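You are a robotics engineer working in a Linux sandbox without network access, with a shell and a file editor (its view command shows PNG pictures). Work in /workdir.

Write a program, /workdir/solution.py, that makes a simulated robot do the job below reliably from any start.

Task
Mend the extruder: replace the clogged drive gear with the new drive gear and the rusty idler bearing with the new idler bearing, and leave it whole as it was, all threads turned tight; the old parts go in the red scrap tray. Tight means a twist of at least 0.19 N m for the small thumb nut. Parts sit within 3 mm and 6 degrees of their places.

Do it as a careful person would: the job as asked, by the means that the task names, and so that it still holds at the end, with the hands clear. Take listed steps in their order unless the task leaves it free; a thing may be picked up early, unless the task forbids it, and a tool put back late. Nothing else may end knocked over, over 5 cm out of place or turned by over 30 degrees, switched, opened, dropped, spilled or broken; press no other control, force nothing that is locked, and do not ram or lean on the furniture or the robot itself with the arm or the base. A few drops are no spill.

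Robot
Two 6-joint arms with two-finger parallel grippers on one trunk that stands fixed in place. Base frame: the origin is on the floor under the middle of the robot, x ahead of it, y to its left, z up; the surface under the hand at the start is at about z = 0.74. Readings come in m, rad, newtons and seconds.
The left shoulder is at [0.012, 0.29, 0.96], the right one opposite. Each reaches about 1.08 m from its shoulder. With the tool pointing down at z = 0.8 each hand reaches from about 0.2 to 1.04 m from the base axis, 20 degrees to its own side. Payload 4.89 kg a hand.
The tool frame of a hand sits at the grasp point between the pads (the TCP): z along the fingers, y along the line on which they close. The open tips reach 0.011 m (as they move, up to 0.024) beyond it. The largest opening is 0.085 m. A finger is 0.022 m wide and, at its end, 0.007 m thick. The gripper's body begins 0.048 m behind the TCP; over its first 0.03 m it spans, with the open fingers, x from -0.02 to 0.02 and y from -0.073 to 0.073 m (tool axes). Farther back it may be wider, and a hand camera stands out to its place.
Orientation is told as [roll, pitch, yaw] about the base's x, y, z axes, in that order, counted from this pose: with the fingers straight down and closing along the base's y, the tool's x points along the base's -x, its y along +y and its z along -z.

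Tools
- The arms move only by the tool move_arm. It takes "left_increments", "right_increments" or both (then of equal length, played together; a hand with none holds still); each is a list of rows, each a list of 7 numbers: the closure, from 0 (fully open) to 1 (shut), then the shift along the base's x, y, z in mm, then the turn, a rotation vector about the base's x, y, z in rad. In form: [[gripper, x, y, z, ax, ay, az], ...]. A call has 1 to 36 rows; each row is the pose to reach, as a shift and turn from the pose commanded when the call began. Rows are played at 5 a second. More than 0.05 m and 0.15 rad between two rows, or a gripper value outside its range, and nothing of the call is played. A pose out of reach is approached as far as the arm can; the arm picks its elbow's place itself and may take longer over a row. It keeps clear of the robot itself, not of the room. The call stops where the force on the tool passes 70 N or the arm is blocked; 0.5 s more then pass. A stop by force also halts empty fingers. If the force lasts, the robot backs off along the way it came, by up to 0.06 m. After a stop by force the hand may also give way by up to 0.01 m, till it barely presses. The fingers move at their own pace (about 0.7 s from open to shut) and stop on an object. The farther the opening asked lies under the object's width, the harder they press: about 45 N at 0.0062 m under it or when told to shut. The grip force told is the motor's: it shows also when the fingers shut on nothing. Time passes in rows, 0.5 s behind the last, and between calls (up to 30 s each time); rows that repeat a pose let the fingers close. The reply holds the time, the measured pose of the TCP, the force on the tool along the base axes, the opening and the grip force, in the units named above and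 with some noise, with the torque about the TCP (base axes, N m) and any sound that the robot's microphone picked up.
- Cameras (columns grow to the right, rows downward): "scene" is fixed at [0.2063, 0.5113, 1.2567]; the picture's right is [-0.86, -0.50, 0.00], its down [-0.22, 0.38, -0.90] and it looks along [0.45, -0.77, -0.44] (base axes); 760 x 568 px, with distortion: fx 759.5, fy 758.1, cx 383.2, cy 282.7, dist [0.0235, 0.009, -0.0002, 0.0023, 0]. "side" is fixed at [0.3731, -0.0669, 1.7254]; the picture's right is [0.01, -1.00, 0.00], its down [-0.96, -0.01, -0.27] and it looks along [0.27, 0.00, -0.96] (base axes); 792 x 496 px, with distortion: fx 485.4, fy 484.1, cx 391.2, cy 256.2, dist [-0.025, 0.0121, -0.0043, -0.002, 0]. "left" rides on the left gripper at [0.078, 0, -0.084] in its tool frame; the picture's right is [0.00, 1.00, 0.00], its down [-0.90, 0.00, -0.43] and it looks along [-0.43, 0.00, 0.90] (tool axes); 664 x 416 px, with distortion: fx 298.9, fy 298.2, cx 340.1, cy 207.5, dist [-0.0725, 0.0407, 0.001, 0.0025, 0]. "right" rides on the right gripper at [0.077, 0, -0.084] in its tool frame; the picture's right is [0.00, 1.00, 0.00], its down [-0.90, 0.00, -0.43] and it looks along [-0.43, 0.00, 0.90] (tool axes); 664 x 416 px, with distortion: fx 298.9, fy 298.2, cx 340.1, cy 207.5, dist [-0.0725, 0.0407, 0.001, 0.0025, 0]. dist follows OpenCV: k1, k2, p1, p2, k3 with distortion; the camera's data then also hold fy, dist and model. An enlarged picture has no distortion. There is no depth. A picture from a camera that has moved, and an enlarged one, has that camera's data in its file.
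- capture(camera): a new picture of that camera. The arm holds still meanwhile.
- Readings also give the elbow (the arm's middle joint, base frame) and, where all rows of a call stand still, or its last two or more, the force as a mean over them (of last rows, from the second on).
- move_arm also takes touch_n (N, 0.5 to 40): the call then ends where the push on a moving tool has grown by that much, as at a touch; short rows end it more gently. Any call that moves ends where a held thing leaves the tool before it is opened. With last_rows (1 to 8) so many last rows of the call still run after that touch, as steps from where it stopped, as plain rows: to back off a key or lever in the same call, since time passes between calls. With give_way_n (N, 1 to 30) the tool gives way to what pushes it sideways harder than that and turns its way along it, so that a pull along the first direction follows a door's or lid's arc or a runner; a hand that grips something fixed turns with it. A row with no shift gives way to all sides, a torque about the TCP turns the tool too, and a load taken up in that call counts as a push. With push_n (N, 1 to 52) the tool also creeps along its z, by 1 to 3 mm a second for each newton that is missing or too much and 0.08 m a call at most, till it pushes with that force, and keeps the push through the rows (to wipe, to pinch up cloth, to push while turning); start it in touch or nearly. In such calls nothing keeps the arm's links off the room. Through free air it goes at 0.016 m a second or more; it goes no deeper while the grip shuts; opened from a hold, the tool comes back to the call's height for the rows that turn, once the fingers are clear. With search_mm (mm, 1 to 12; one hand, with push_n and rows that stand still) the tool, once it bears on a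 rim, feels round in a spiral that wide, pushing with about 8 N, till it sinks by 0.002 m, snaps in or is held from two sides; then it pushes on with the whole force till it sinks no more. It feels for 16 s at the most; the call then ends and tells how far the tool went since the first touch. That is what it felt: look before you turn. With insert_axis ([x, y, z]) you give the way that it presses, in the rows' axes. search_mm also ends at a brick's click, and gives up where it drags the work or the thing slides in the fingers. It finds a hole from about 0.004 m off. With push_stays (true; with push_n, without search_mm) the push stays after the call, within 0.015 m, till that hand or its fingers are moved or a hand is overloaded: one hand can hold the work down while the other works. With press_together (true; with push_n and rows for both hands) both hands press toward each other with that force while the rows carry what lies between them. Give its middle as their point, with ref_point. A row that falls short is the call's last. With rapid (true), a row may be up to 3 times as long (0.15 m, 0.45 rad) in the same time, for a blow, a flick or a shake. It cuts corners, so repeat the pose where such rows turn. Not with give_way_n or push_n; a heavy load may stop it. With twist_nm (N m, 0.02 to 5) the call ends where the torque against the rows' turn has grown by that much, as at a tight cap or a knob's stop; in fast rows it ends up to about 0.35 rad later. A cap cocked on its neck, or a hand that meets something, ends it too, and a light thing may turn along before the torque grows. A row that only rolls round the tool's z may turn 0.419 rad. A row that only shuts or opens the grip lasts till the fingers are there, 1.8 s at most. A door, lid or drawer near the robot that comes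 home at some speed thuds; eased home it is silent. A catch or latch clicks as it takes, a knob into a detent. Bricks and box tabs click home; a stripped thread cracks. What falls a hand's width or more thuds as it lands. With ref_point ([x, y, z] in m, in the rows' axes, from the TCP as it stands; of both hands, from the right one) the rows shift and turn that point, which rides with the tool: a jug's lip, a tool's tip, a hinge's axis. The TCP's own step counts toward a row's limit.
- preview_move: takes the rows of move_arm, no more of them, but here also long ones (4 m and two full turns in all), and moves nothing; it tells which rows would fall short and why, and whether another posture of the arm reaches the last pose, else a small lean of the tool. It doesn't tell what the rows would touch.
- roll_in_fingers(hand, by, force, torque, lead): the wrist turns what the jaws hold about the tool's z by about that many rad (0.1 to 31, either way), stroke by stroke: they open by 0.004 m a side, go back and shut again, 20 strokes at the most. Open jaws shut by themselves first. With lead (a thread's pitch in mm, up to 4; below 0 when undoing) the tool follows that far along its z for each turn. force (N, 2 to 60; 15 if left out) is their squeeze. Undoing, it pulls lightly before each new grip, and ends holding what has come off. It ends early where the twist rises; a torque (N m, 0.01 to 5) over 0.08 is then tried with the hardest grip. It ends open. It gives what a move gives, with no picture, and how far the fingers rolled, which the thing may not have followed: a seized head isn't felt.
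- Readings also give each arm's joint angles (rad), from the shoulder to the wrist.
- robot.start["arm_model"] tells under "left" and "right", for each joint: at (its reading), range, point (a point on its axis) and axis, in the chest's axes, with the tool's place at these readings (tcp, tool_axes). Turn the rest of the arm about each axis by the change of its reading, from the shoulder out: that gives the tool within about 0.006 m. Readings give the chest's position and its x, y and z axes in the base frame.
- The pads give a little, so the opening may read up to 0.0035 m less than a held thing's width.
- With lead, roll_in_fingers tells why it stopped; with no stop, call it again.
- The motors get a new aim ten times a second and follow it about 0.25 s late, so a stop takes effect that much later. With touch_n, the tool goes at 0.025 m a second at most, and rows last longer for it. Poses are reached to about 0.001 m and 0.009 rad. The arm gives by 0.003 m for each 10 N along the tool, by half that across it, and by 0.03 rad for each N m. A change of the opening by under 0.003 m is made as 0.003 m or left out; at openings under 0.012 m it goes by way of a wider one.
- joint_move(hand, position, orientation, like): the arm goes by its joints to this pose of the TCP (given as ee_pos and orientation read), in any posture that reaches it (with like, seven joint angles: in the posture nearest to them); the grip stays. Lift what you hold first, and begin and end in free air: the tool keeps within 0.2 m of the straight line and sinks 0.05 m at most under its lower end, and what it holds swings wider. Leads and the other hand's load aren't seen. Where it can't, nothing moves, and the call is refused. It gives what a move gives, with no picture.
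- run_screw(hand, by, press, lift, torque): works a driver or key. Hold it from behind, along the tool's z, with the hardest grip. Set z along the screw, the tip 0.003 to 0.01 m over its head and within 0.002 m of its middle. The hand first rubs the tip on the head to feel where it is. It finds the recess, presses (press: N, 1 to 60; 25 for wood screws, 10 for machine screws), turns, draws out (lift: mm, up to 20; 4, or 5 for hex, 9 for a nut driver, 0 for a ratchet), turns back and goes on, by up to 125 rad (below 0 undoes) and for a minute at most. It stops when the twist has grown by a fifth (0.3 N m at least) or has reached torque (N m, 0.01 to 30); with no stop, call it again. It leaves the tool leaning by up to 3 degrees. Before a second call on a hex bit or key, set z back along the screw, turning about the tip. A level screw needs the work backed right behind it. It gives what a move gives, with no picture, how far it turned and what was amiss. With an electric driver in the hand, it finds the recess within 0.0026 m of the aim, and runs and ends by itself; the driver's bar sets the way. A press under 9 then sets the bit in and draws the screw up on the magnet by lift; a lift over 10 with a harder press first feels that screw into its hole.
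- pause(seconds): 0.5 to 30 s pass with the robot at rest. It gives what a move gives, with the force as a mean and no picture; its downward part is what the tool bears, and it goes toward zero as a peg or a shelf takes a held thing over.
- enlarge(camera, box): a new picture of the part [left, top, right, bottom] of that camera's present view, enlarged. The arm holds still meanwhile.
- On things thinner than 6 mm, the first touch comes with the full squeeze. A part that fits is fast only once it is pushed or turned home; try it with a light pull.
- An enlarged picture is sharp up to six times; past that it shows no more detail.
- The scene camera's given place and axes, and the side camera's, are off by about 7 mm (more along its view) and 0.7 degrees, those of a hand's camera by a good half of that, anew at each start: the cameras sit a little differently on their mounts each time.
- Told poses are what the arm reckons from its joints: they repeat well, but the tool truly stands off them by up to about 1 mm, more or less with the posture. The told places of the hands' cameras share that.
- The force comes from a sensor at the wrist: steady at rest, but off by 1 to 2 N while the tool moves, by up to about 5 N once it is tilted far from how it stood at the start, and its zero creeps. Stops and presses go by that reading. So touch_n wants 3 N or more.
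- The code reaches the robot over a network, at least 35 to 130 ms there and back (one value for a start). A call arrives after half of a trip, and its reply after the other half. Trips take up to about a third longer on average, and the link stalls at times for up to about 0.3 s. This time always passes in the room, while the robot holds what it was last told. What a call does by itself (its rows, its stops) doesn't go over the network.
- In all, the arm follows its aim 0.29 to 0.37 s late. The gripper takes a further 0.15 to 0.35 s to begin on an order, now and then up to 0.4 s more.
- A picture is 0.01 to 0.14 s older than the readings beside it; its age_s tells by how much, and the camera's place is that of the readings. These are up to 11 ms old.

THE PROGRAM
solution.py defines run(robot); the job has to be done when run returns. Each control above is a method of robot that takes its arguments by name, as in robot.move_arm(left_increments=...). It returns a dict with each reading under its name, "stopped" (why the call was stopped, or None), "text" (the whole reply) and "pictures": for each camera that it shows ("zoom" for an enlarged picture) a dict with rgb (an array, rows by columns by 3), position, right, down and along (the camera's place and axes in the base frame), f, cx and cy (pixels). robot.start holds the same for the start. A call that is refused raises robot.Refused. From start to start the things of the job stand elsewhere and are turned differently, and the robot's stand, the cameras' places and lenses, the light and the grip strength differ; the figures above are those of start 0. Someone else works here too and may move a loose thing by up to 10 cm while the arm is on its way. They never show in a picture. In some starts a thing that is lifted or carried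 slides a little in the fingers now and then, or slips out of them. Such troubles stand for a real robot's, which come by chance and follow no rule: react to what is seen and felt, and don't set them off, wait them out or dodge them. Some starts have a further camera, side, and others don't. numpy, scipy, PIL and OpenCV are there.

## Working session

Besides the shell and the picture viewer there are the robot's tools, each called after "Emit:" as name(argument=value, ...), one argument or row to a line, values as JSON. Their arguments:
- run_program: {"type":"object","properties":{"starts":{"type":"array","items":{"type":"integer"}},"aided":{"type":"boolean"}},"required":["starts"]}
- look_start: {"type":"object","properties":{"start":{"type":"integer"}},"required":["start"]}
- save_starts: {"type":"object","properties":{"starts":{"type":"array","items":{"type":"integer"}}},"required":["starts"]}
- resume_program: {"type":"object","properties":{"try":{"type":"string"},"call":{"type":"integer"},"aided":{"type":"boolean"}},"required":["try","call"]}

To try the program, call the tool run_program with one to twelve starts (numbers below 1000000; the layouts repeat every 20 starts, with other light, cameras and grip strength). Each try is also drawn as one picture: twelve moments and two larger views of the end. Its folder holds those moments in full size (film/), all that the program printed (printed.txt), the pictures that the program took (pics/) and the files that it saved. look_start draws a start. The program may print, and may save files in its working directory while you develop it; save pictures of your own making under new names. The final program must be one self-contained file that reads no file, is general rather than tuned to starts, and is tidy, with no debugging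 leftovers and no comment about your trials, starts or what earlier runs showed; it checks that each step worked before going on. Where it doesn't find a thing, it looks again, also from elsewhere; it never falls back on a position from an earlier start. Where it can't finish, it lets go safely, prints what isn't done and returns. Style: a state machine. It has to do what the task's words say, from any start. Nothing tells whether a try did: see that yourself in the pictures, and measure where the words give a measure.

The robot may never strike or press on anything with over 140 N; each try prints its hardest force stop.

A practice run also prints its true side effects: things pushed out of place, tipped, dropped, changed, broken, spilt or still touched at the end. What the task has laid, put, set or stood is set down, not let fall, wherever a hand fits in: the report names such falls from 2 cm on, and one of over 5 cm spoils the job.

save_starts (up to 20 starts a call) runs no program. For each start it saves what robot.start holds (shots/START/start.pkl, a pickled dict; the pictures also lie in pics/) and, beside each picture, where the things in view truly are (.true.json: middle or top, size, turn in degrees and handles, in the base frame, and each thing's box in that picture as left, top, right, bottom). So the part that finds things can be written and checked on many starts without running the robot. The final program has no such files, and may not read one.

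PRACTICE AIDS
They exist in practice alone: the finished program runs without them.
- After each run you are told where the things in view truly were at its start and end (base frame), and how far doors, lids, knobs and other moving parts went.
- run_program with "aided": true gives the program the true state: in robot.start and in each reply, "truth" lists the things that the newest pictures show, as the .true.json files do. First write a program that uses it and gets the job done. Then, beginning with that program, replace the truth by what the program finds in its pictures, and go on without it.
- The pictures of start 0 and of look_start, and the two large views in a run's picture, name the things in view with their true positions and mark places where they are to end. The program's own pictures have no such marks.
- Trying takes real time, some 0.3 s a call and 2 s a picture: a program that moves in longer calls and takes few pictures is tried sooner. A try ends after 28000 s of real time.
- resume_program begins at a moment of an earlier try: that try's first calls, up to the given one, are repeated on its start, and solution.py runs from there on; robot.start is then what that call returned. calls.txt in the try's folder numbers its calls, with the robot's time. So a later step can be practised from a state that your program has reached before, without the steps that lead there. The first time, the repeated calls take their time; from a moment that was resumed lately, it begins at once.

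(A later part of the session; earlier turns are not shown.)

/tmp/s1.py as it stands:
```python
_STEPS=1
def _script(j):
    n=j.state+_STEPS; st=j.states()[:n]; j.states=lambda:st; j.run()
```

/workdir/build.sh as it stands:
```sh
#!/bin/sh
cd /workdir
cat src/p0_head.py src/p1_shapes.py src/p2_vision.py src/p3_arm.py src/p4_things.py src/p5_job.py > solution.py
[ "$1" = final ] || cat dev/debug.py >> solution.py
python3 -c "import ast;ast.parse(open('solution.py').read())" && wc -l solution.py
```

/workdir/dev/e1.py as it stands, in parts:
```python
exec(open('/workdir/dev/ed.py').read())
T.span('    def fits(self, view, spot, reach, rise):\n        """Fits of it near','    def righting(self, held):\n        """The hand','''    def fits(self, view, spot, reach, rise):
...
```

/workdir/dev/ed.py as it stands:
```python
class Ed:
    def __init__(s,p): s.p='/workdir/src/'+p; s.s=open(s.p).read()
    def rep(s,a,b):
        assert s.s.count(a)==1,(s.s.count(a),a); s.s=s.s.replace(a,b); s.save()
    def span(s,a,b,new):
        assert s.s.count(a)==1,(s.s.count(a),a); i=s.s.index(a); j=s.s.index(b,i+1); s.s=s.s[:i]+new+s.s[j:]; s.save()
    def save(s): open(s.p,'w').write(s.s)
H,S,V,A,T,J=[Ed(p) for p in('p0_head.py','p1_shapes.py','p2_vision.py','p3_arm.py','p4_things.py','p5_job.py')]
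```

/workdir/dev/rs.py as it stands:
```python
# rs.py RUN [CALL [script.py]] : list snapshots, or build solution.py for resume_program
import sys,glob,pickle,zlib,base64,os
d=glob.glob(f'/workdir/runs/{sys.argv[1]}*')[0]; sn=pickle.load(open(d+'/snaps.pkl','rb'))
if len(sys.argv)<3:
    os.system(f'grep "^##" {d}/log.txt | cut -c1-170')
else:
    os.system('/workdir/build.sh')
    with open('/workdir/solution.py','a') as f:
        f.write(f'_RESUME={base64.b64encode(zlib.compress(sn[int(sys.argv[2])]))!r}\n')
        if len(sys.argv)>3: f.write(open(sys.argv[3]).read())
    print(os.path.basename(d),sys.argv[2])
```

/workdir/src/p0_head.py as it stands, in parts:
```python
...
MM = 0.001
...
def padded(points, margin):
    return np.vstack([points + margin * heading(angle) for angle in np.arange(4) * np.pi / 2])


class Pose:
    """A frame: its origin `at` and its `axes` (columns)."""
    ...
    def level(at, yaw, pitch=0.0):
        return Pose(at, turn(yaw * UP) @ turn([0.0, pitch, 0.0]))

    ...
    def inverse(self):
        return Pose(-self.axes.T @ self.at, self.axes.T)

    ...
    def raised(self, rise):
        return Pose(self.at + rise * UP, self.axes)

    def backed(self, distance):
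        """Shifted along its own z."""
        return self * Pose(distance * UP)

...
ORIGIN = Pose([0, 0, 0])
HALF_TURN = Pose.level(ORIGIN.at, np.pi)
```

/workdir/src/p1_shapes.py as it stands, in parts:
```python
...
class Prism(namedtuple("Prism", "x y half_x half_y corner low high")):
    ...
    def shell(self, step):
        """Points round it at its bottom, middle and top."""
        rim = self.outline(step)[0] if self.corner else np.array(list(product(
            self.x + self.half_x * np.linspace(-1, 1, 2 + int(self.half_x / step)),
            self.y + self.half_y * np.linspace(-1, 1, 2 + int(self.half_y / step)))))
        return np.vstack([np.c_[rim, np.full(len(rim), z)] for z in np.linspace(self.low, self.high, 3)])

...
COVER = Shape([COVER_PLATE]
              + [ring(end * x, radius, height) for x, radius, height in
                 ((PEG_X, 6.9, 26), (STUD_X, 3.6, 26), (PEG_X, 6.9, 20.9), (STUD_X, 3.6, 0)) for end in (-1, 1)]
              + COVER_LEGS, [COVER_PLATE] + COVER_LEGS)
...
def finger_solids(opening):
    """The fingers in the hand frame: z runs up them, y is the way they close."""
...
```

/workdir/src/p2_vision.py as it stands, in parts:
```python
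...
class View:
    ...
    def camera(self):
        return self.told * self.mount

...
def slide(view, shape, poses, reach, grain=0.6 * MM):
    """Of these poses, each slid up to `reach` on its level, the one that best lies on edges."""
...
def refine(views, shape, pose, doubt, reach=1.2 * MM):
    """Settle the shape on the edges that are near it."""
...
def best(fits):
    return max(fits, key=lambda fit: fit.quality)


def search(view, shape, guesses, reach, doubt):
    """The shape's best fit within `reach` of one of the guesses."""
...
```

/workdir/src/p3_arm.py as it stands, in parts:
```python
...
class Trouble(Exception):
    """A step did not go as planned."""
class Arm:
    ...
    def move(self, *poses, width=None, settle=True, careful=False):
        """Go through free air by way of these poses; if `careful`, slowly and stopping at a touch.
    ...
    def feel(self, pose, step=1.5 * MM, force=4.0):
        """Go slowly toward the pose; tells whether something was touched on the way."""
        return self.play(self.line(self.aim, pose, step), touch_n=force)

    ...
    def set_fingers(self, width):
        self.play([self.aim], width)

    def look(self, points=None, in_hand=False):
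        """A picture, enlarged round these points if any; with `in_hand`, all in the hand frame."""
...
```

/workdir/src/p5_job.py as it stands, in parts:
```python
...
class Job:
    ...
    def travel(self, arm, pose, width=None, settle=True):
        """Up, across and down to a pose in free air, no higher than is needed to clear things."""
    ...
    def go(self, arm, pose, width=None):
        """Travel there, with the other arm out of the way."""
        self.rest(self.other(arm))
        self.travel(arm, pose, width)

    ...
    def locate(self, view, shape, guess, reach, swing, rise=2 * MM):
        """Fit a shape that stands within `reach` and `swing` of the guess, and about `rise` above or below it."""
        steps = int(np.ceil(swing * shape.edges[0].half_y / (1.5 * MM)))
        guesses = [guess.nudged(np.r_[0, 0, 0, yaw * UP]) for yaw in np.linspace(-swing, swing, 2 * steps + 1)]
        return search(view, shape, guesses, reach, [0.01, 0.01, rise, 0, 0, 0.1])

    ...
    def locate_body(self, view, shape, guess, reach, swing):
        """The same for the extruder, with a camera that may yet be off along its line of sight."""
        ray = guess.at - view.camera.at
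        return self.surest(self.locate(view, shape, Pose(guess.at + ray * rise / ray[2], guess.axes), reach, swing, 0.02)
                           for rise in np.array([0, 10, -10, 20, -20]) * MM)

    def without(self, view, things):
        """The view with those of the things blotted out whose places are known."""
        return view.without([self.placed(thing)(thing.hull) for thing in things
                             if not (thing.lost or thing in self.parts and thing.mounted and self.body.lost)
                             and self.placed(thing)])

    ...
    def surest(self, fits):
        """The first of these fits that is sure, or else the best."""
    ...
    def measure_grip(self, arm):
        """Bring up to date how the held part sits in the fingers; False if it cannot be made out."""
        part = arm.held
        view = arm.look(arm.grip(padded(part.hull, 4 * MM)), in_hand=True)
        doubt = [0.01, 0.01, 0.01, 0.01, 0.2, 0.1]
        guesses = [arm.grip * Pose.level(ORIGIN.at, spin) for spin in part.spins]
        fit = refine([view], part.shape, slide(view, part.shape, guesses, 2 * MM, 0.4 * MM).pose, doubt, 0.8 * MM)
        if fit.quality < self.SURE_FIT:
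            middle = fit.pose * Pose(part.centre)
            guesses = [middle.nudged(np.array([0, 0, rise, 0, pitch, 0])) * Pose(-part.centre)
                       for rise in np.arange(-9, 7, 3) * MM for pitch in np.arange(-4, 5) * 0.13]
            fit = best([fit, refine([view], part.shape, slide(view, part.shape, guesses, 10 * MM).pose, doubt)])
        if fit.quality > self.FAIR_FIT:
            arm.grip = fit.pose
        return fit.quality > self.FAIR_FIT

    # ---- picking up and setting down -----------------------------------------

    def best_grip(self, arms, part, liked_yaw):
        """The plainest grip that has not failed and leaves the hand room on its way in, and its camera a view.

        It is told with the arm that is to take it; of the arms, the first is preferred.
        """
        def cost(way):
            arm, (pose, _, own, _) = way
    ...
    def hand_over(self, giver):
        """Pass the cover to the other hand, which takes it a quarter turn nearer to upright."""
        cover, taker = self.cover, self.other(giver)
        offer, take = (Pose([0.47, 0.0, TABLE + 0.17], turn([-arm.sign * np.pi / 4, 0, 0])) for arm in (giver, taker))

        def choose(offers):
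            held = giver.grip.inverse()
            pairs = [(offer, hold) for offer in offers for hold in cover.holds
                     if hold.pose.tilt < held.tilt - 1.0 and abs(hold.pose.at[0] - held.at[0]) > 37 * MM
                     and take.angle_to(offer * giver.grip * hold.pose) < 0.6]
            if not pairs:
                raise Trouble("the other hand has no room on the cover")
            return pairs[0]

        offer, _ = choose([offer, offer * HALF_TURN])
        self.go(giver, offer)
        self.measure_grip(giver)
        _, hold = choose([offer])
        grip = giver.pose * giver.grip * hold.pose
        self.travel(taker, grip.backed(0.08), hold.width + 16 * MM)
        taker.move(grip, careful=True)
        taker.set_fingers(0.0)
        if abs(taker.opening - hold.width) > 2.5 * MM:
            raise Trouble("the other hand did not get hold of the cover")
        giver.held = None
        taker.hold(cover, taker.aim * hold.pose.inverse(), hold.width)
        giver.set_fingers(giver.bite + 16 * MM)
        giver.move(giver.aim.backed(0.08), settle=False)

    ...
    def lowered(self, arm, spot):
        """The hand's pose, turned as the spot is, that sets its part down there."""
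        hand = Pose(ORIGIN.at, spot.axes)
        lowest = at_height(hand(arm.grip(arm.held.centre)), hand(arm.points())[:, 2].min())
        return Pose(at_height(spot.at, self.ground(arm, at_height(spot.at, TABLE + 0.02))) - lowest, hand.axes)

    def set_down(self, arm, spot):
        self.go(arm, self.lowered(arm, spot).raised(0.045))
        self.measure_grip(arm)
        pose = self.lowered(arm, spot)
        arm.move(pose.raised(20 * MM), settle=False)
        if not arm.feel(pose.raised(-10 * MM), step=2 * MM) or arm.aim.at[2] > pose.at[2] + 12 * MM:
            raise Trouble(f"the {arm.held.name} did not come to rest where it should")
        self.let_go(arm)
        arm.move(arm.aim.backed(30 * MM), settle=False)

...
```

View /workdir/dev/a.png

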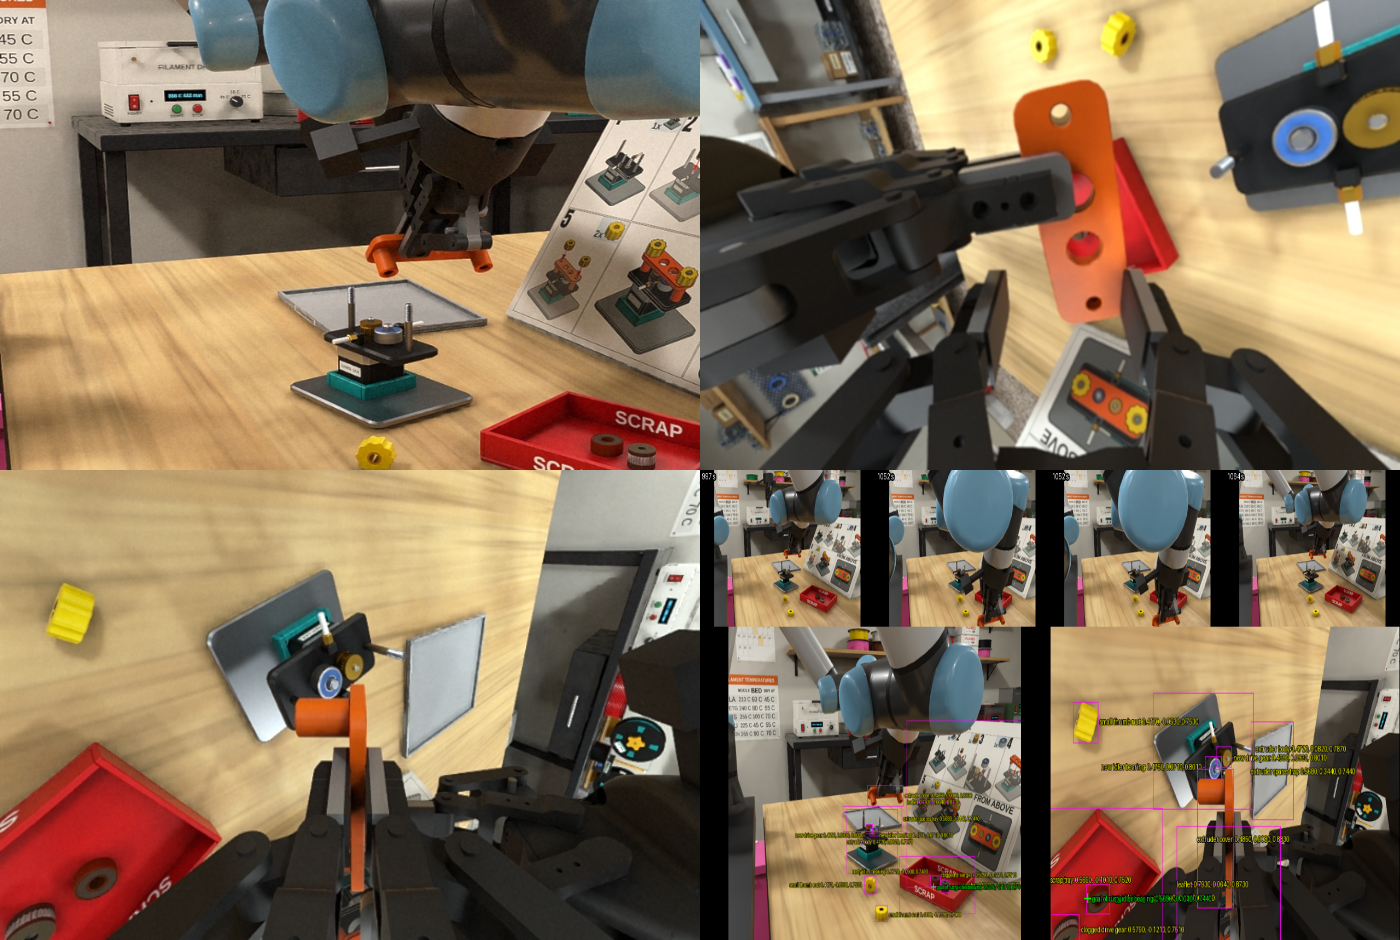

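```bash
cd /workdir && cat > /tmp/ed3.py <<'EOF'
exec(open('/workdir/dev/ed.py').read())
J.span('''        offer, _ = choose([offer, offer * HALF_TURN])''','''        taker.set_fingers(0.0)''','''        offer, hold = choose([offer, offer * HALF_TURN])
        self.go(giver, offer)
        self.travel(taker, (giver.pose * giver.grip * hold.pose).backed(0.07), hold.width + 16 * MM)
        if not (self.measure_plate(taker, giver) if giver.bite < cover.width else self.measure_grip(giver)):
            raise Trouble("cannot make out how the cover sits in the fingers")
        _, hold = choose([offer])
        grip = giver.pose * giver.grip * hold.pose
        taker.move(grip.backed(0.04), grip, careful=True)
''')
J.rep('''    # ---- picking up and setting down''','''    def measure_plate(self, arm, holder):
        """The same for the cover while it is held by its plate, whose face only the other arm can see."""
        pose = holder.pose * holder.grip
        view = arm.look(pose(padded(self.cover.hull, 0.02)))
        view = view.without([holder.pose(prism.shell(8 * MM)) for prism in finger_solids(holder.opening)])
        view.told = pose.inverse() * view.told
        guesses = [Pose.level(ORIGIN.at, yaw) for yaw in np.linspace(-0.5, 0.5, 21)]
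        fit = search(view, COVER, guesses, 0.02, [0.01, 0.01, 2 * MM, 0.02, 0.02, 0.1])
        if fit.quality > self.FAIR_FIT:
            holder.grip = holder.grip * fit.pose
        return fit.quality > self.FAIR_FIT

    # ---- picking up and setting down''')
J.rep('''            fit = best([fit, refine([view], part.shape, slide(view, part.shape, guesses, 10 * MM).pose, doubt)])
''','''            shifted = refine([view], part.shape, slide(view, part.shape, guesses, 10 * MM).pose, doubt)
            fit = shifted if shifted.quality > fit.quality + 0.05 else fit
''')
J.span('''        pose = self.lowered(arm, spot)
        arm.move(pose.raised(20''','''            raise Trouble(f"the {arm.held.name} did not come to rest''','''        pose, doubt = self.lowered(arm, spot), 8 * MM + 0.4 * arm.held.shape.solids[0].half_x
        arm.move(pose.raised(doubt + 8 * MM), settle=False)
        if not arm.feel(pose.raised(-doubt), step=2 * MM) or arm.aim.at[2] > pose.at[2] + doubt:
''')
EOF
python3 /tmp/ed3.py && python3 dev/names.py | grep -v "unused local"; python3 dev/rs.py 035_start306 331 /tmp/s1.py
```

```text
unused globals set()
unused attrs {'PITCH'}
unknown attrs {'half_y', 'high', '_replace', 'corner', 'y', 'half_x', 'x', 'low'}
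long [1203]
1877 solution.py
035_start306 331
```

Emit:
resume_program(
  try="035_start306",
  call=331,
  aided=true,
)

```text
start 306: the program ran to its end; ended at 1007 s after 98 calls; force stops 0; side effects: none; picture: runs/037_start306/film.png
truly, at the start (base frame, m): extruder body middle [0.474, 0.077, 0.787], turned -70.0 degrees; new drive gear middle [0.623, 0.112, 0.747], turned -5.0 degrees; new idler bearing middle [0.595, 0.393, 0.749], turned -38.0 degrees; extruder cover middle [0.474, 0.077, 0.807], turned -70.0 degrees; small thumb nut middle [0.461, 0.111, 0.826], turned -70.0 degrees; small thumb nut middle [0.487, 0.042, 0.826], turned -70.0 degrees; clogged drive gear middle [0.47, 0.087, 0.801], turned -70.0 degrees; rusty idler bearing middle [0.478, 0.066, 0.801], turned -70.0 degrees; red scrap tray top [0.569, -0.101, 0.744], turned -63.0 degrees; extruder spares tray middle [0.568, 0.344, 0.744], turned -89.0 degrees; scrap tray middle [0.569, -0.101, 0.752], turned -63.0 degrees; leaflet middle [0.793, 0.064, 0.873], turned -85.0 degrees
truly, at the end (base frame, m): extruder body middle [0.48, 0.081, 0.787], turned -69.0 degrees; new drive gear middle [0.476, 0.091, 0.801], turned -61.0 degrees; new idler bearing middle [0.484, 0.07, 0.801], turned -106.0 degrees; extruder cover middle [0.48, 0.081, 0.807], turned -69.0 degrees; small thumb nut middle [0.41, -0.139, 0.746], turned -116.0 degrees; small thumb nut middle [0.417, -0.053, 0.753], turned 148.0 degrees; clogged drive gear middle [0.579, -0.121, 0.751], turned 0.0 degrees; rusty idler bearing middle [0.572, -0.09, 0.749], turned -1.0 degrees; red scrap tray top [0.569, -0.101, 0.744], turned -63.0 degrees; extruder spares tray middle [0.568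, 0.344, 0.744], turned -89.0 degrees
[357] 835.2 trouble at 'fit the cover': the cover slipped out of the left hand
[378] 890.3 trouble at 'fit the cover': the fingers met something on their way to the cover
real 294 cpu 54 pics 31
```

```bash
cd /workdir && python3 dev/lg.py 037_start306 340 430 170 'withdraw|rest|full$|measure_body|look_at_peg|r move<travel<go [0-9]+  p \[(570|600|599|569|45[0-9]|47[0-9])' | cut -c1-170; python3 dev/names.py | grep long; sed -n 1203p solution.py
```

```text
[351] 816.6 l move<travel<go 13  p [411.0,121.7,881.8] e [1.4,-0.1,-1.0] o [-0.452,-0.101,-0.408] F [0.2,0.5,-1.0] Tz 0.08 w 24.7 0.0  
[353] 826.0 l move<pick<recover 19  p [399.4,86.6,807.7] o [-0.492,-0.148,-0.389] F [-0.1,0.2,-0.2] Tz 0.06 w 16.9 0.0  
[355] 831.1 l feel<close_on<pick 7  p [396.9,76.5,791.8] o [-0.44,-0.004,-0.461] F [-0.3,0.2,-0.9] Tz 0.07 w 16.9 0.2  
[356] 832.6 l set_fingers<close_on<pick 1  p [396.8,76.4,792.0] o [-0.44,-0.004,-0.461] F [-0.1,0.4,-0.7] Tz 0.06 w 6.0 47.0  
[357] 835.2 l move<pick<recover 9  p [405.3,93.7,832.9] o [-0.44,-0.005,-0.461] F [0.1,0.6,-1.3] Tz 0.05 w 0.0 38.5 STOP9 the held thing left the tool
## [357] 835.2 trouble at 'fit the cover': the cover slipped out of the left hand
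[374] 871.6 l move<travel<go 14  p [343.6,114.1,871.0] o [-0.002,-0.6,-0.969] F [-0.5,-0.1,0.6] Tz 0.05 w 52.0 0.0  
[376] 882.2 l move<pick<fetch 23  p [378.6,65.2,787.0] o [-0.002,-0.6,-0.969] F [0.0,0.0,0.1] Tz 0.05 w 43.9 0.1  
[378] 890.3 l feel<close_on<pick 11  p [385.9,53.0,764.3] e [-1.1,1.7,2.8] o [0.002,-0.608,-0.972] F [-0.1,-0.6,1.5] Tz 0.08 w 43.9 0.5 STOP11 touch
## [378] 890.3 trouble at 'fit the cover': the fingers met something on their way to the cover
[392] 917.4 l move<travel<go 14  p [424.1,-3.4,894.3] o [-0.965] F [-0.1,-0.8,-0.7] Tz 0.04 w 52.0 0.0  
[394] 923.9 l move<pick<fetch 23  p [425.3,-3.5,794.7] o [-0.963] F [0.0,-0.1,-0.9] Tz 0.05 w 43.9 0.0  
[396] 927.3 l feel<close_on<pick 10  p [424.9,-3.4,764.5] o [-0.972] F [0.5,0.0,-0.4] Tz 0.06 w 43.9 0.1  
[397] 929.4 l set_fingers<close_on<pick 1  p [424.8,-3.4,764.6] o [-0.974] F [0.2,0.6,-0.4] Tz 0.06 w 32.0 47.6  
[398] 933.1 l move<travel<go 15  p [470.3,0.2,910.6] o [-0.784,0.0,-0.005] F [-0.8,0.7,-0.2] Tz 0.17 w 32.0 47.6  
[399] 936.0 r move<travel<hand_over 11  p [425.3,-84.5,964.4] o [0.787,0.0,-0.002] F [-0.0,0.5,0.3] Tz -0.04 w 20.3 0.0  
[400] pic #26 measure_grip<hand_over<fetch COVER q 0.73 [-28.28,-0.37,1.27] rpy [-179.9,0.6,-179.6]
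[401] 940.6 r move<hand_over<fetch 18  p [426.5,-35.0,914.9] o [0.785,0.002,0.007] F [-0.3,-0.0,0.2] Tz -0.03 w 20.3 0.1  
[402] 942.1 r set_fingers<hand_over<fetch 1  p [426.5,-35.0,914.9] o [0.785,0.002,0.007] F [-0.5,0.0,0.4] Tz -0.08 w 5.7 47.3  
[403] 943.6 l set_fingers<hand_over<fetch 1  p [470.3,0.0,910.3] o [-0.784,-0.002,-0.005] F [-0.2,0.4,-0.8] Tz 0.06 w 48.4 0.1  
[404] 944.7 l move<hand_over<fetch 2  p [470.4,56.7,966.1] o [-0.784,-0.002,-0.003] F [-0.7,0.3,-0.5] Tz 0.12 w 48.4 0.1  
[407] 956.7 l move<travel<hand_over 11  p [426.0,80.5,951.1] o [-0.78,0.003,0.001] F [0.1,-0.2,-0.2] Tz 0.08 w 48.4 0.1  
[408] pic #27 measure_plate<hand_over<fetch COVER q 0.71 [2.17,-0.91,-2.09] rpy [-0.4,-1.3,0.2]
[409] 961.8 l move<hand_over<fetch 18  p [427.5,28.2,900.1] o [-0.793,-0.008,0.019] F [0.1,0.9,-0.2] Tz 0.06 w 48.4 0.2  
[410] 963.9 l set_fingers<hand_over<fetch 1  p [427.5,28.7,900.3] o [-0.791,-0.007,0.019] F [-0.1,1.7,-0.3] Tz 0.0 w 31.7 47.7  
[411] 965.2 r set_fingers<hand_over<fetch 1  p [470.3,0.3,909.8] o [-0.785,-0.001,-3.142] F [-0.2,-0.2,0.6] Tz -0.01 w 20.8 0.0  
[412] 966.3 r move<hand_over<fetch 2  p [470.0,-57.0,966.3] o [-0.787,0.0,3.14] F [-0.3,0.1,-0.2] Tz -0.03 w 20.8 0.1  
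[414] 975.2 l move<travel<go 13  p [414.5,55.9,895.1] o [-1.201] F [-0.2,0.2,-0.7] Tz 0.04 w 31.7 48.3  
[416] pic #29 measure_grip<put_on<fit_part COVER q 0.74 [26.35,-0.14,-37.82] rpy [0.0,1.4,-0.1]
[417] 977.7 l move<put_on<fit_part 6  p [469.8,106.3,875.3] o [-0.004,-0.021,-1.201] F [-0.1,0.6,-0.6] Tz 0.05 w 31.7 48.2  
[418] 985.0 l feel<put_on<fit_part 33  p [470.1,106.0,830.3] e [0.2,-0.3,3.4] o [-0.003,-0.023,-1.201] F [-0.1,0.8,-0.2] Tz 0.06 w 31.7 48.0 STOP33 touch
[419] 986.3 l set_fingers<let_go<put_on 1  p [470.0,106.0,830.4] o [0.003,-0.028,-1.201] F [0.0,0.6,-0.2] Tz 0.05 w 38.0 0.0  
[420] 988.2 l move<travel<go 6  p [479.8,81.4,894.2] o [-1.192] F [-0.0,0.0,-0.6] Tz 0.04 w 12.7 0.0  
[422] 991.7 l move<press_home<fit_part 12  p [479.4,80.9,848.7] o [-1.201] F [-0.3,0.5,-0.6] Tz 0.04 w 12.7 0.2  
[423] 993.3 l feel<press_home<fit_part 5  p [479.4,81.0,843.9] e [-0.4,0.2,4.4] o [-1.201] F [0.1,-0.1,0.0] Tz 0.06 w 12.7 0.0 STOP5 touch
[424] 997.6 l push<press_home<fit_part 18 {'push_n': 12,'insert_axis': [0,0,-1]} p [479.5,81.0,843.9] o [-1.201] F [-2.4,1.6,11.8] Tz 0.07 w 12.7 0.4  
[425] 999.2 l push<press_home<fit_part 4 {'touch_n': 40} p [479.4,81.0,843.9] e [0.0,0.0,-3.9] o [-1.201] F [-0.5,0.3,2.6] Tz 0.07 w 12.7 0.1  
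## [425] 999.2 done: fit the cover

unused local along in grips
long [1203]
        return self.surest(self.locate(view, shape, Pose(guess.at + ray * rise / ray[2], guess.axes), reach, swing, 0.02)
```

```bash
cd /workdir && cat > /tmp/ed4.py <<'EOF'
exec(open('/workdir/dev/ed.py').read())
J.span('''        ray = guess.at - view.camera.at
        return self.surest(''','''    def without(self, view, things):''','''        ray = guess.at - view.camera.at
        guesses = [Pose(guess.at + ray * rise * MM / ray[2], guess.axes) for rise in (0, 10, -10, 20, -20)]
        return self.surest(self.locate(view, shape, guess, reach, swing, 0.02) for guess in guesses)

''')
EOF
python3 /tmp/ed4.py && python3 dev/names.py | grep long; ./build.sh; cp -r src /tmp/src_v038
```

```text
unused local along in grips
long [1203]
1877 solution.py
```

Emit:
run_program(
  starts=[321,322,323,324,325,326,327,328,329,330,331,332],
)

```text
start 321: the program ran to its end; ended at 897 s after 413 calls; force stops 0; side effects: none; picture: runs/038_start321/film.png
truly, at the start (base frame, m): extruder body middle [0.543, -0.109, 0.787], turned -40.0 degrees; new drive gear middle [0.597, 0.295, 0.751], turned 151.0 degrees; new idler bearing middle [0.568, 0.046, 0.745], turned -31.0 degrees; extruder cover middle [0.543, -0.109, 0.807], turned -40.0 degrees; small thumb nut middle [0.515, -0.085, 0.826], turned -40.0 degrees; small thumb nut middle [0.572, -0.132, 0.826], turned -40.0 degrees; clogged drive gear middle [0.535, -0.102, 0.801], turned -40.0 degrees; rusty idler bearing middle [0.552, -0.116, 0.801], turned -40.0 degrees; red scrap tray top [0.643, -0.321, 0.744], turned -93.0 degrees; extruder spares tray middle [0.612, 0.215, 0.744], turned -102.0 degrees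; scrap tray middle [0.643, -0.321, 0.752], turned -93.0 degrees; leaflet middle [0.837, -0.023, 0.873], turned -93.0 degrees
truly, at the end (base frame, m): extruder body middle [0.544, -0.111, 0.787], turned -39.0 degrees; new drive gear middle [0.536, -0.104, 0.801], turned 128.0 degrees; new idler bearing middle [0.553, -0.118, 0.801], turned -70.0 degrees; extruder cover middle [0.544, -0.111, 0.807], turned -39.0 degrees; small thumb nut middle [0.516, -0.087, 0.826], turned -77.0 degrees; small thumb nut middle [0.573, -0.134, 0.826], turned 175.0 degrees; clogged drive gear middle [0.642, -0.344, 0.751], turned 0.0 degrees; rusty idler bearing middle [0.644, -0.299, 0.749], turned 0.0 degrees; red scrap tray top [0.643, -0.321, 0.744], turned -93.0 degrees; scrap tray middle [0.643, -0.321, 0.752], turned -93.0 degrees; extruder spares tray middle [0.612, 0.215, 0.744], turned -102.0 degrees
[117] 290.6 trouble at 'take the second thumb nut off': the second thumb nut slipped out of the right hand
[214] 482.8 trouble at 'fit the new gear': the fingers did not close on the new gear
real 1203 cpu 63 pics 92

start 322: the program ran to its end; ended at 874 s after 400 calls; force stops 0; side effects: none; picture: runs/038_start322/film.png
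truly, at the start (base frame, m): extruder body middle [0.565, -0.022, 0.787], turned -60.0 degrees; new drive gear middle [0.723, 0.224, 0.751], turned 110.0 degrees; new idler bearing middle [0.659, 0.097, 0.745], turned 140.0 degrees; extruder cover middle [0.565, -0.022, 0.807], turned -60.0 degrees; small thumb nut middle [0.547, 0.01, 0.826], turned -60.0 degrees; small thumb nut middle [0.584, -0.054, 0.826], turned -60.0 degrees; clogged drive gear middle [0.56, -0.012, 0.801], turned -60.0 degrees; rusty idler bearing middle [0.571, -0.031, 0.801], turned -60.0 degrees; red scrap tray top [0.668, -0.257, 0.744], turned -82.0 degrees; extruder spares tray middle [0.677, 0.264, 0.744], turned -90.0 degrees; scrap tray middle [0.668, -0.257, 0.752], turned -82.0 degrees; leaflet middle [0.913, 0.001, 0.873], turned -103.0 degrees
truly, at the end (base frame, m): extruder body middle [0.565, -0.025, 0.787], turned -62.0 degrees; new drive gear middle [0.56, -0.015, 0.801], turned 50.0 degrees; new idler bearing middle [0.57, -0.035, 0.801], turned 78.0 degrees; extruder cover middle [0.565, -0.024, 0.807], turned -62.0 degrees; small thumb nut middle [0.548, 0.008, 0.826], turned -116.0 degrees; small thumb nut middle [0.582, -0.058, 0.826], turned 155.0 degrees; clogged drive gear middle [0.671, -0.279, 0.751], turned 0.0 degrees; rusty idler bearing middle [0.666, -0.235, 0.749], turned 0.0 degrees; red scrap tray top [0.668, -0.257, 0.744], turned -82.0 degrees; scrap tray middle [0.668, -0.257, 0.752], turned -82.0 degrees; extruder spares tray middle [0.677, 0.264, 0.744], turned -90.0 degrees
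real 1143 cpu 23 pics 69

start 323: the program ran to its end; ended at 831 s after 376 calls; force stops 0; side effects: none; picture: runs/038_start323/film.png
truly, at the start (base frame, m): extruder body middle [0.581, 0.014, 0.787], turned -98.0 degrees; new drive gear middle [0.695, 0.042, 0.747], turned -169.0 degrees; new idler bearing middle [0.622, 0.291, 0.749], turned 53.0 degrees; extruder cover middle [0.581, 0.014, 0.807], turned -98.0 degrees; small thumb nut middle [0.587, 0.051, 0.826], turned -98.0 degrees; small thumb nut middle [0.576, -0.022, 0.826], turned -98.0 degrees; clogged drive gear middle [0.583, 0.025, 0.801], turned -98.0 degrees; rusty idler bearing middle [0.58, 0.003, 0.801], turned -98.0 degrees; red scrap tray top [0.655, -0.28, 0.744], turned -88.0 degrees; scrap tray middle [0.655, -0.28, 0.752], turned -88.0 degrees; extruder spares tray middle [0.644, 0.225, 0.744], turned -96.0 degrees
truly, at the end (base frame, m): extruder body middle [0.583, 0.012, 0.787], turned -97.0 degrees; new drive gear middle [0.584, 0.023, 0.801], turned -113.0 degrees; new idler bearing middle [0.582, 0.001, 0.801], turned 136.0 degrees; extruder cover middle [0.583, 0.011, 0.807], turned -97.0 degrees; small thumb nut middle [0.588, 0.048, 0.826], turned 119.0 degrees; small thumb nut middle [0.578, -0.025, 0.826], turned 158.0 degrees; clogged drive gear middle [0.655, -0.302, 0.751], turned -180.0 degrees; rusty idler bearing middle [0.654, -0.257, 0.749], turned -180.0 degrees; red scrap tray top [0.655, -0.28, 0.744], turned -88.0 degrees; scrap tray middle [0.655, -0.28, 0.752], turned -88.0 degrees; extruder spares tray middle [0.644, 0.225, 0.744], turned -96.0 degrees
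real 1112 cpu 44 pics 74

start 324: the program ran to its end; ended at 882 s after 396 calls; force stops 0; side effects: none; picture: runs/038_start324/film.png
truly, at the start (base frame, m): extruder body middle [0.484, -0.065, 0.787], turned -100.0 degrees; new drive gear middle [0.641, 0.072, 0.747], turned 13.0 degrees; new idler bearing middle [0.558, 0.049, 0.745], turned 156.0 degrees; extruder cover middle [0.484, -0.065, 0.807], turned -100.0 degrees; small thumb nut middle [0.49, -0.028, 0.826], turned -100.0 degrees; small thumb nut middle [0.477, -0.101, 0.826], turned -100.0 degrees; clogged drive gear middle [0.486, -0.054, 0.801], turned -100.0 degrees; rusty idler bearing middle [0.482, -0.076, 0.801], turned -100.0 degrees; red scrap tray top [0.619, -0.268, 0.744], turned -97.0 degrees; extruder spares tray middle [0.65, 0.227, 0.744], turned -77.0 degrees; scrap tray middle [0.619, -0.268, 0.752], turned -97.0 degrees; leaflet middle [0.869, -0.066, 0.873], turned -91.0 degrees
truly, at the end (base frame, m): extruder body middle [0.482, -0.067, 0.787], turned -100.0 degrees; new drive gear middle [0.484, -0.056, 0.801], turned 92.0 degrees; new idler bearing middle [0.481, -0.078, 0.801], turned -125.0 degrees; extruder cover middle [0.482, -0.068, 0.807], turned -100.0 degrees; small thumb nut middle [0.489, -0.031, 0.826], turned -152.0 degrees; small thumb nut middle [0.476, -0.104, 0.826], turned 114.0 degrees; clogged drive gear middle [0.615, -0.29, 0.751], turned 6.0 degrees; rusty idler bearing middle [0.622, -0.246, 0.749], turned -180.0 degrees; red scrap tray top [0.619, -0.268, 0.744], turned -97.0 degrees; scrap tray middle [0.619, -0.268, 0.752], turned -97.0 degrees; extruder spares tray middle [0.65, 0.227, 0.744], turned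 -77.0 degrees
[233] 529.1 trouble at 'fit the cover': the cover is not where it was
real 1140 cpu 32 pics 75

start 325: the program ran to its end; ended at 1130 s after 500 calls; force stops 0; side effects: none; picture: runs/038_start325/film.png
truly, at the start (base frame, m): extruder body middle [0.565, 0.036, 0.787], turned -107.0 degrees; new drive gear middle [0.672, 0.113, 0.747], turned 179.0 degrees; new idler bearing middle [0.66, 0.199, 0.749], turned 179.0 degrees; extruder cover middle [0.565, 0.036, 0.807], turned -107.0 degrees; small thumb nut middle [0.576, 0.071, 0.826], turned -107.0 degrees; small thumb nut middle [0.554, 0.0, 0.826], turned -107.0 degrees; clogged drive gear middle [0.568, 0.046, 0.801], turned -107.0 degrees; rusty idler bearing middle [0.562, 0.025, 0.801], turned -107.0 degrees; red scrap tray top [0.607, -0.213, 0.744], turned -83.0 degrees; scrap tray middle [0.607, -0.213, 0.752], turned -83.0 degrees; extruder spares tray middle [0.641, 0.248, 0.744], turned -91.0 degrees; leaflet middle [0.882, 0.022, 0.873], turned -94.0 degrees
truly, at the end (base frame, m): extruder body middle [0.562, 0.036, 0.787], turned -111.0 degrees; new drive gear middle [0.566, 0.047, 0.801], turned 145.0 degrees; new idler bearing middle [0.559, 0.026, 0.801], turned -112.0 degrees; extruder cover middle [0.563, 0.037, 0.807], turned -111.0 degrees; small thumb nut middle [0.575, 0.071, 0.826], turned 109.0 degrees; small thumb nut middle [0.549, 0.002, 0.826], turned 105.0 degrees; clogged drive gear middle [0.61, -0.234, 0.751], turned -160.0 degrees; rusty idler bearing middle [0.605, -0.191, 0.749], turned 171.0 degrees; red scrap tray top [0.608, -0.213, 0.744], turned -83.0 degrees; extruder spares tray middle [0.641, 0.248,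 0.744], turned -91.0 degrees; scrap tray middle [0.608, -0.213, 0.752], turned -83.0 degrees
[222] 534.3 trouble at 'scrap the clogged gear': the clogged gear does not come off
real 1454 cpu 44 pics 78

start 326: the program ran to its end; ended at 962 s after 412 calls; force stops 0; side effects: none; picture: runs/038_start326/film.png
truly, at the start (base frame, m): extruder body middle [0.474, 0.077, 0.787], turned -70.0 degrees; new drive gear middle [0.623, 0.112, 0.747], turned -5.0 degrees; new idler bearing middle [0.595, 0.393, 0.749], turned -38.0 degrees; extruder cover middle [0.474, 0.077, 0.807], turned -70.0 degrees; small thumb nut middle [0.461, 0.111, 0.826], turned -70.0 degrees; small thumb nut middle [0.487, 0.042, 0.826], turned -70.0 degrees; clogged drive gear middle [0.47, 0.087, 0.801], turned -70.0 degrees; rusty idler bearing middle [0.478, 0.066, 0.801], turned -70.0 degrees; red scrap tray top [0.569, -0.101, 0.744], turned -63.0 degrees; extruder spares tray middle [0.568, 0.344, 0.744], turned -89.0 degrees; scrap tray middle [0.569, -0.101, 0.752], turned -63.0 degrees; leaflet middle [0.793, 0.064, 0.873], turned -85.0 degrees
truly, at the end (base frame, m): extruder body middle [0.473, 0.076, 0.787], turned -71.0 degrees; new drive gear middle [0.469, 0.086, 0.801], turned -78.0 degrees; new idler bearing middle [0.476, 0.065, 0.801], turned -109.0 degrees; extruder cover middle [0.472, 0.075, 0.807], turned -71.0 degrees; small thumb nut middle [0.46, 0.111, 0.826], turned -125.0 degrees; small thumb nut middle [0.485, 0.041, 0.826], turned 146.0 degrees; clogged drive gear middle [0.579, -0.121, 0.751], turned 1.0 degrees; rusty idler bearing middle [0.56, -0.082, 0.749], turned 0.0 degrees; red scrap tray top [0.569, -0.101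, 0.744], turned -63.0 degrees; extruder spares tray middle [0.568, 0.344, 0.744], turned -89.0 degrees
[258] 611.9 trouble at 'fit the cover': the cover is not where it was
real 1233 cpu 42 pics 75

start 327: the program ran to its end; ended at 870 s after 402 calls; force stops 0; side effects: none; picture: runs/038_start327/film.png
truly, at the start (base frame, m): extruder body middle [0.628, -0.01, 0.787], turned -51.0 degrees; new drive gear middle [0.658, 0.135, 0.747], turned -49.0 degrees; new idler bearing middle [0.48, 0.215, 0.745], turned 1.0 degrees; extruder cover middle [0.628, -0.01, 0.807], turned -51.0 degrees; small thumb nut middle [0.604, 0.019, 0.826], turned -51.0 degrees; small thumb nut middle [0.651, -0.039, 0.826], turned -51.0 degrees; clogged drive gear middle [0.621, -0.001, 0.801], turned -51.0 degrees; rusty idler bearing middle [0.635, -0.018, 0.801], turned -51.0 degrees; red scrap tray top [0.677, -0.211, 0.744], turned -90.0 degrees; extruder spares tray middle [0.658, 0.298, 0.744], turned -92.0 degrees; leaflet middle [0.881, 0.058, 0.873], turned -93.0 degrees; scrap tray middle [0.677, -0.211, 0.752], turned -90.0 degrees
truly, at the end (base frame, m): extruder body middle [0.628, -0.012, 0.787], turned -50.0 degrees; new drive gear middle [0.621, -0.003, 0.801], turned -101.0 degrees; new idler bearing middle [0.635, -0.02, 0.801], turned -49.0 degrees; extruder cover middle [0.628, -0.012, 0.807], turned -50.0 degrees; small thumb nut middle [0.604, 0.016, 0.826], turned -105.0 degrees; small thumb nut middle [0.652, -0.04, 0.826], turned -154.0 degrees; clogged drive gear middle [0.678, -0.233, 0.751], turned 0.0 degrees; rusty idler bearing middle [0.678, -0.189, 0.749], turned 4.0 degrees; red scrap tray top [0.677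, -0.211, 0.744], turned -90.0 degrees; extruder spares tray middle [0.658, 0.298, 0.744], turned -92.0 degrees
[198] 456.1 trouble at 'scrap the rusty bearing': the rusty bearing slipped out of the right hand
real 1137 cpu 25 pics 72

start 328: the program ran to its end; ended at 846 s after 387 calls; force stops 0; side effects: none; picture: runs/038_start328/film.png
truly, at the start (base frame, m): extruder body middle [0.562, 0.012, 0.787], turned -120.0 degrees; new drive gear middle [0.723, 0.006, 0.747], turned 169.0 degrees; new idler bearing middle [0.622, -0.1, 0.745], turned -160.0 degrees; extruder cover middle [0.562, 0.012, 0.807], turned -120.0 degrees; small thumb nut middle [0.581, 0.045, 0.826], turned -120.0 degrees; small thumb nut middle [0.544, -0.02, 0.826], turned -120.0 degrees; clogged drive gear middle [0.568, 0.022, 0.801], turned -120.0 degrees; rusty idler bearing middle [0.557, 0.003, 0.801], turned -120.0 degrees; red scrap tray top [0.652, -0.274, 0.744], turned -89.0 degrees; scrap tray middle [0.652, -0.274, 0.752], turned -89.0 degrees; extruder spares tray middle [0.677, 0.266, 0.744], turned -109.0 degrees
truly, at the end (base frame, m): extruder body middle [0.559, 0.011, 0.787], turned -120.0 degrees; new drive gear middle [0.564, 0.021, 0.801], turned -128.0 degrees; new idler bearing middle [0.553, 0.002, 0.801], turned -100.0 degrees; extruder cover middle [0.558, 0.012, 0.807], turned -120.0 degrees; small thumb nut middle [0.577, 0.044, 0.826], turned -125.0 degrees; small thumb nut middle [0.54, -0.021, 0.826], turned 139.0 degrees; clogged drive gear middle [0.652, -0.296, 0.751], turned -180.0 degrees; rusty idler bearing middle [0.652, -0.252, 0.749], turned -177.0 degrees; red scrap tray top [0.652, -0.274, 0.744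], turned -89.0 degrees; scrap tray middle [0.652, -0.274, 0.752], turned -89.0 degrees; extruder spares tray middle [0.677, 0.266, 0.744], turned -109.0 degrees
real 1107 cpu 35 pics 74

start 329: the program ran to its end; ended at 843 s after 388 calls; force stops 0; side effects: none; picture: runs/038_start329/film.png
truly, at the start (base frame, m): extruder body middle [0.634, 0.015, 0.787], turned -140.0 degrees; new drive gear middle [0.626, 0.23, 0.751], turned -22.0 degrees; new idler bearing middle [0.463, 0.048, 0.745], turned -83.0 degrees; extruder cover middle [0.634, 0.015, 0.807], turned -140.0 degrees; small thumb nut middle [0.662, 0.039, 0.826], turned -140.0 degrees; small thumb nut middle [0.606, -0.009, 0.826], turned -140.0 degrees; clogged drive gear middle [0.642, 0.022, 0.801], turned -140.0 degrees; rusty idler bearing middle [0.625, 0.008, 0.801], turned -140.0 degrees; red scrap tray top [0.66, -0.27, 0.744], turned -99.0 degrees; extruder spares tray middle [0.688, 0.247, 0.744], turned -77.0 degrees; scrap tray middle [0.66, -0.27, 0.752], turned -99.0 degrees; leaflet middle [0.931, 0.0, 0.873], turned -97.0 degrees
truly, at the end (base frame, m): extruder body middle [0.631, 0.014, 0.787], turned -141.0 degrees; new drive gear middle [0.64, 0.022, 0.801], turned 18.0 degrees; new idler bearing middle [0.623, 0.007, 0.801], turned -40.0 degrees; extruder cover middle [0.632, 0.015, 0.807], turned -141.0 degrees; small thumb nut middle [0.66, 0.038, 0.826], turned 71.0 degrees; small thumb nut middle [0.603, -0.009, 0.826], turned 75.0 degrees; clogged drive gear middle [0.656, -0.292, 0.751], turned -179.0 degrees; rusty idler bearing middle [0.663, -0.248, 0.749], turned 171.0 degrees; red scrap tray top [0.66, -0.27, 0.744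], turned -99.0 degrees; scrap tray middle [0.66, -0.27, 0.752], turned -99.0 degrees; extruder spares tray middle [0.688, 0.247, 0.744], turned -77.0 degrees
real 1099 cpu 25 pics 69

start 330: the program ran to its end; ended at 2135 s after 889 calls; force stops 0; side effects: none; picture: runs/038_start330/film.png
truly, at the start (base frame, m): extruder body middle [0.602, -0.018, 0.787], turned -106.0 degrees; new drive gear middle [0.491, -0.138, 0.747], turned 64.0 degrees; new idler bearing middle [0.508, -0.024, 0.745], turned -97.0 degrees; extruder cover middle [0.602, -0.018, 0.807], turned -106.0 degrees; small thumb nut middle [0.612, 0.018, 0.826], turned -106.0 degrees; small thumb nut middle [0.591, -0.053, 0.826], turned -106.0 degrees; clogged drive gear middle [0.605, -0.007, 0.801], turned -106.0 degrees; rusty idler bearing middle [0.599, -0.028, 0.801], turned -106.0 degrees; red scrap tray top [0.58, -0.292, 0.744], turned -108.0 degrees; scrap tray middle [0.58, -0.292, 0.752], turned -108.0 degrees; extruder spares tray middle [0.593, 0.207, 0.744], turned -99.0 degrees; leaflet middle [0.824, -0.085, 0.873], turned -84.0 degrees
truly, at the end (base frame, m): extruder body middle [0.597, -0.021, 0.787], turned -110.0 degrees; new drive gear middle [0.6, -0.01, 0.801], turned 141.0 degrees; new idler bearing middle [0.593, -0.031, 0.801], turned -12.0 degrees; extruder cover middle [0.597, -0.02, 0.807], turned -110.0 degrees; small thumb nut middle [0.609, 0.014, 0.826], turned 152.0 degrees; small thumb nut middle [0.584, -0.056, 0.826], turned 144.0 degrees; clogged drive gear middle [0.587, -0.271, 0.751], turned -180.0 degrees; rusty idler bearing middle [0.574, -0.312, 0.749], turned 175.0 degrees; red scrap tray top [0.58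, -0.292, 0.744], turned -108.0 degrees; scrap tray middle [0.58, -0.292, 0.752], turned -108.0 degrees; extruder spares tray middle [0.593, 0.207, 0.744], turned -99.0 degrees
[121] 254.9 trouble at 'find the extruder, the trays and the new parts': cannot find the new bearing
[225] 534.0 trouble at 'find the extruder, the trays and the new parts': cannot find the new bearing
[329] 806.2 trouble at 'find the extruder, the trays and the new parts': cannot find the new bearing
[433] 1079.0 trouble at 'find the extruder, the trays and the new parts': cannot find the new bearing
[674] 1692.8 trouble at 'fit the new gear': the new gear is not where it was
[706] 1751.1 trouble at 'fit the new bearing': the new bearing is not where it was
real 3064 cpu 1061 pics 464

start 331: the program ran to its end; ended at 854 s after 398 calls; force stops 0; side effects: none; picture: runs/038_start331/film.png
truly, at the start (base frame, m): extruder body middle [0.599, 0.08, 0.787], turned -98.0 degrees; new drive gear middle [0.73, -0.064, 0.747], turned -64.0 degrees; new idler bearing middle [0.489, 0.118, 0.745], turned -50.0 degrees; extruder cover middle [0.599, 0.08, 0.807], turned -98.0 degrees; small thumb nut middle [0.604, 0.117, 0.826], turned -98.0 degrees; small thumb nut middle [0.594, 0.044, 0.826], turned -98.0 degrees; clogged drive gear middle [0.601, 0.091, 0.801], turned -98.0 degrees; rusty idler bearing middle [0.598, 0.07, 0.801], turned -98.0 degrees; red scrap tray top [0.677, -0.222, 0.744], turned -89.0 degrees; scrap tray middle [0.677, -0.222, 0.752], turned -89.0 degrees; extruder spares tray middle [0.695, 0.321, 0.744], turned -103.0 degrees
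truly, at the end (base frame, m): extruder body middle [0.599, 0.084, 0.787], turned -103.0 degrees; new drive gear middle [0.602, 0.094, 0.801], turned 13.0 degrees; new idler bearing middle [0.597, 0.073, 0.801], turned 28.0 degrees; extruder cover middle [0.599, 0.084, 0.807], turned -103.0 degrees; small thumb nut middle [0.607, 0.12, 0.826], turned 113.0 degrees; small thumb nut middle [0.591, 0.048, 0.826], turned 113.0 degrees; clogged drive gear middle [0.679, -0.244, 0.751], turned 179.0 degrees; rusty idler bearing middle [0.678, -0.201, 0.749], turned 179.0 degrees; red scrap tray top [0.677, -0.222, 0.744], turned -89.0 degrees; extruder spares tray middle [0.695, 0.321, 0.744], turned -103.0 degrees; scrap tray middle [0.677, -0.222, 0.752], turned -89.0 degrees
real 1134 cpu 28 pics 69

start 332: the program ran to its end; ended at 913 s after 414 calls; force stops 0; side effects: none; picture: runs/038_start332/film.png
truly, at the start (base frame, m): extruder body middle [0.66, -0.058, 0.787], turned -74.0 degrees; new drive gear middle [0.71, 0.05, 0.747], turned 77.0 degrees; new idler bearing middle [0.651, 0.365, 0.749], turned -167.0 degrees; extruder cover middle [0.66, -0.058, 0.807], turned -74.0 degrees; small thumb nut middle [0.65, -0.023, 0.826], turned -74.0 degrees; small thumb nut middle [0.67, -0.094, 0.826], turned -74.0 degrees; clogged drive gear middle [0.657, -0.048, 0.801], turned -74.0 degrees; rusty idler bearing middle [0.663, -0.069, 0.801], turned -74.0 degrees; red scrap tray top [0.712, -0.268, 0.744], turned -90.0 degrees; scrap tray middle [0.712, -0.268, 0.752], turned -90.0 degrees; extruder spares tray middle [0.65, 0.276, 0.744], turned -110.0 degrees
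truly, at the end (base frame, m): extruder body middle [0.662, -0.059, 0.787], turned -74.0 degrees; new drive gear middle [0.659, -0.049, 0.801], turned 9.0 degrees; new idler bearing middle [0.666, -0.07, 0.801], turned 135.0 degrees; extruder cover middle [0.662, -0.059, 0.807], turned -74.0 degrees; small thumb nut middle [0.652, -0.024, 0.826], turned 139.0 degrees; small thumb nut middle [0.673, -0.095, 0.826], turned -174.0 degrees; clogged drive gear middle [0.712, -0.291, 0.751], turned -180.0 degrees; rusty idler bearing middle [0.713, -0.246, 0.749], turned 0.0 degrees; red scrap tray top [0.712, -0.268, 0.744], turned -90.0 degrees; extruder spares tray middle [0.654, 0.276, 0.744], turned -108.0 degrees; scrap tray middle [0.712, -0.268, 0.752], turned -90.0 degrees
real 1239 cpu 99 pics 95
```

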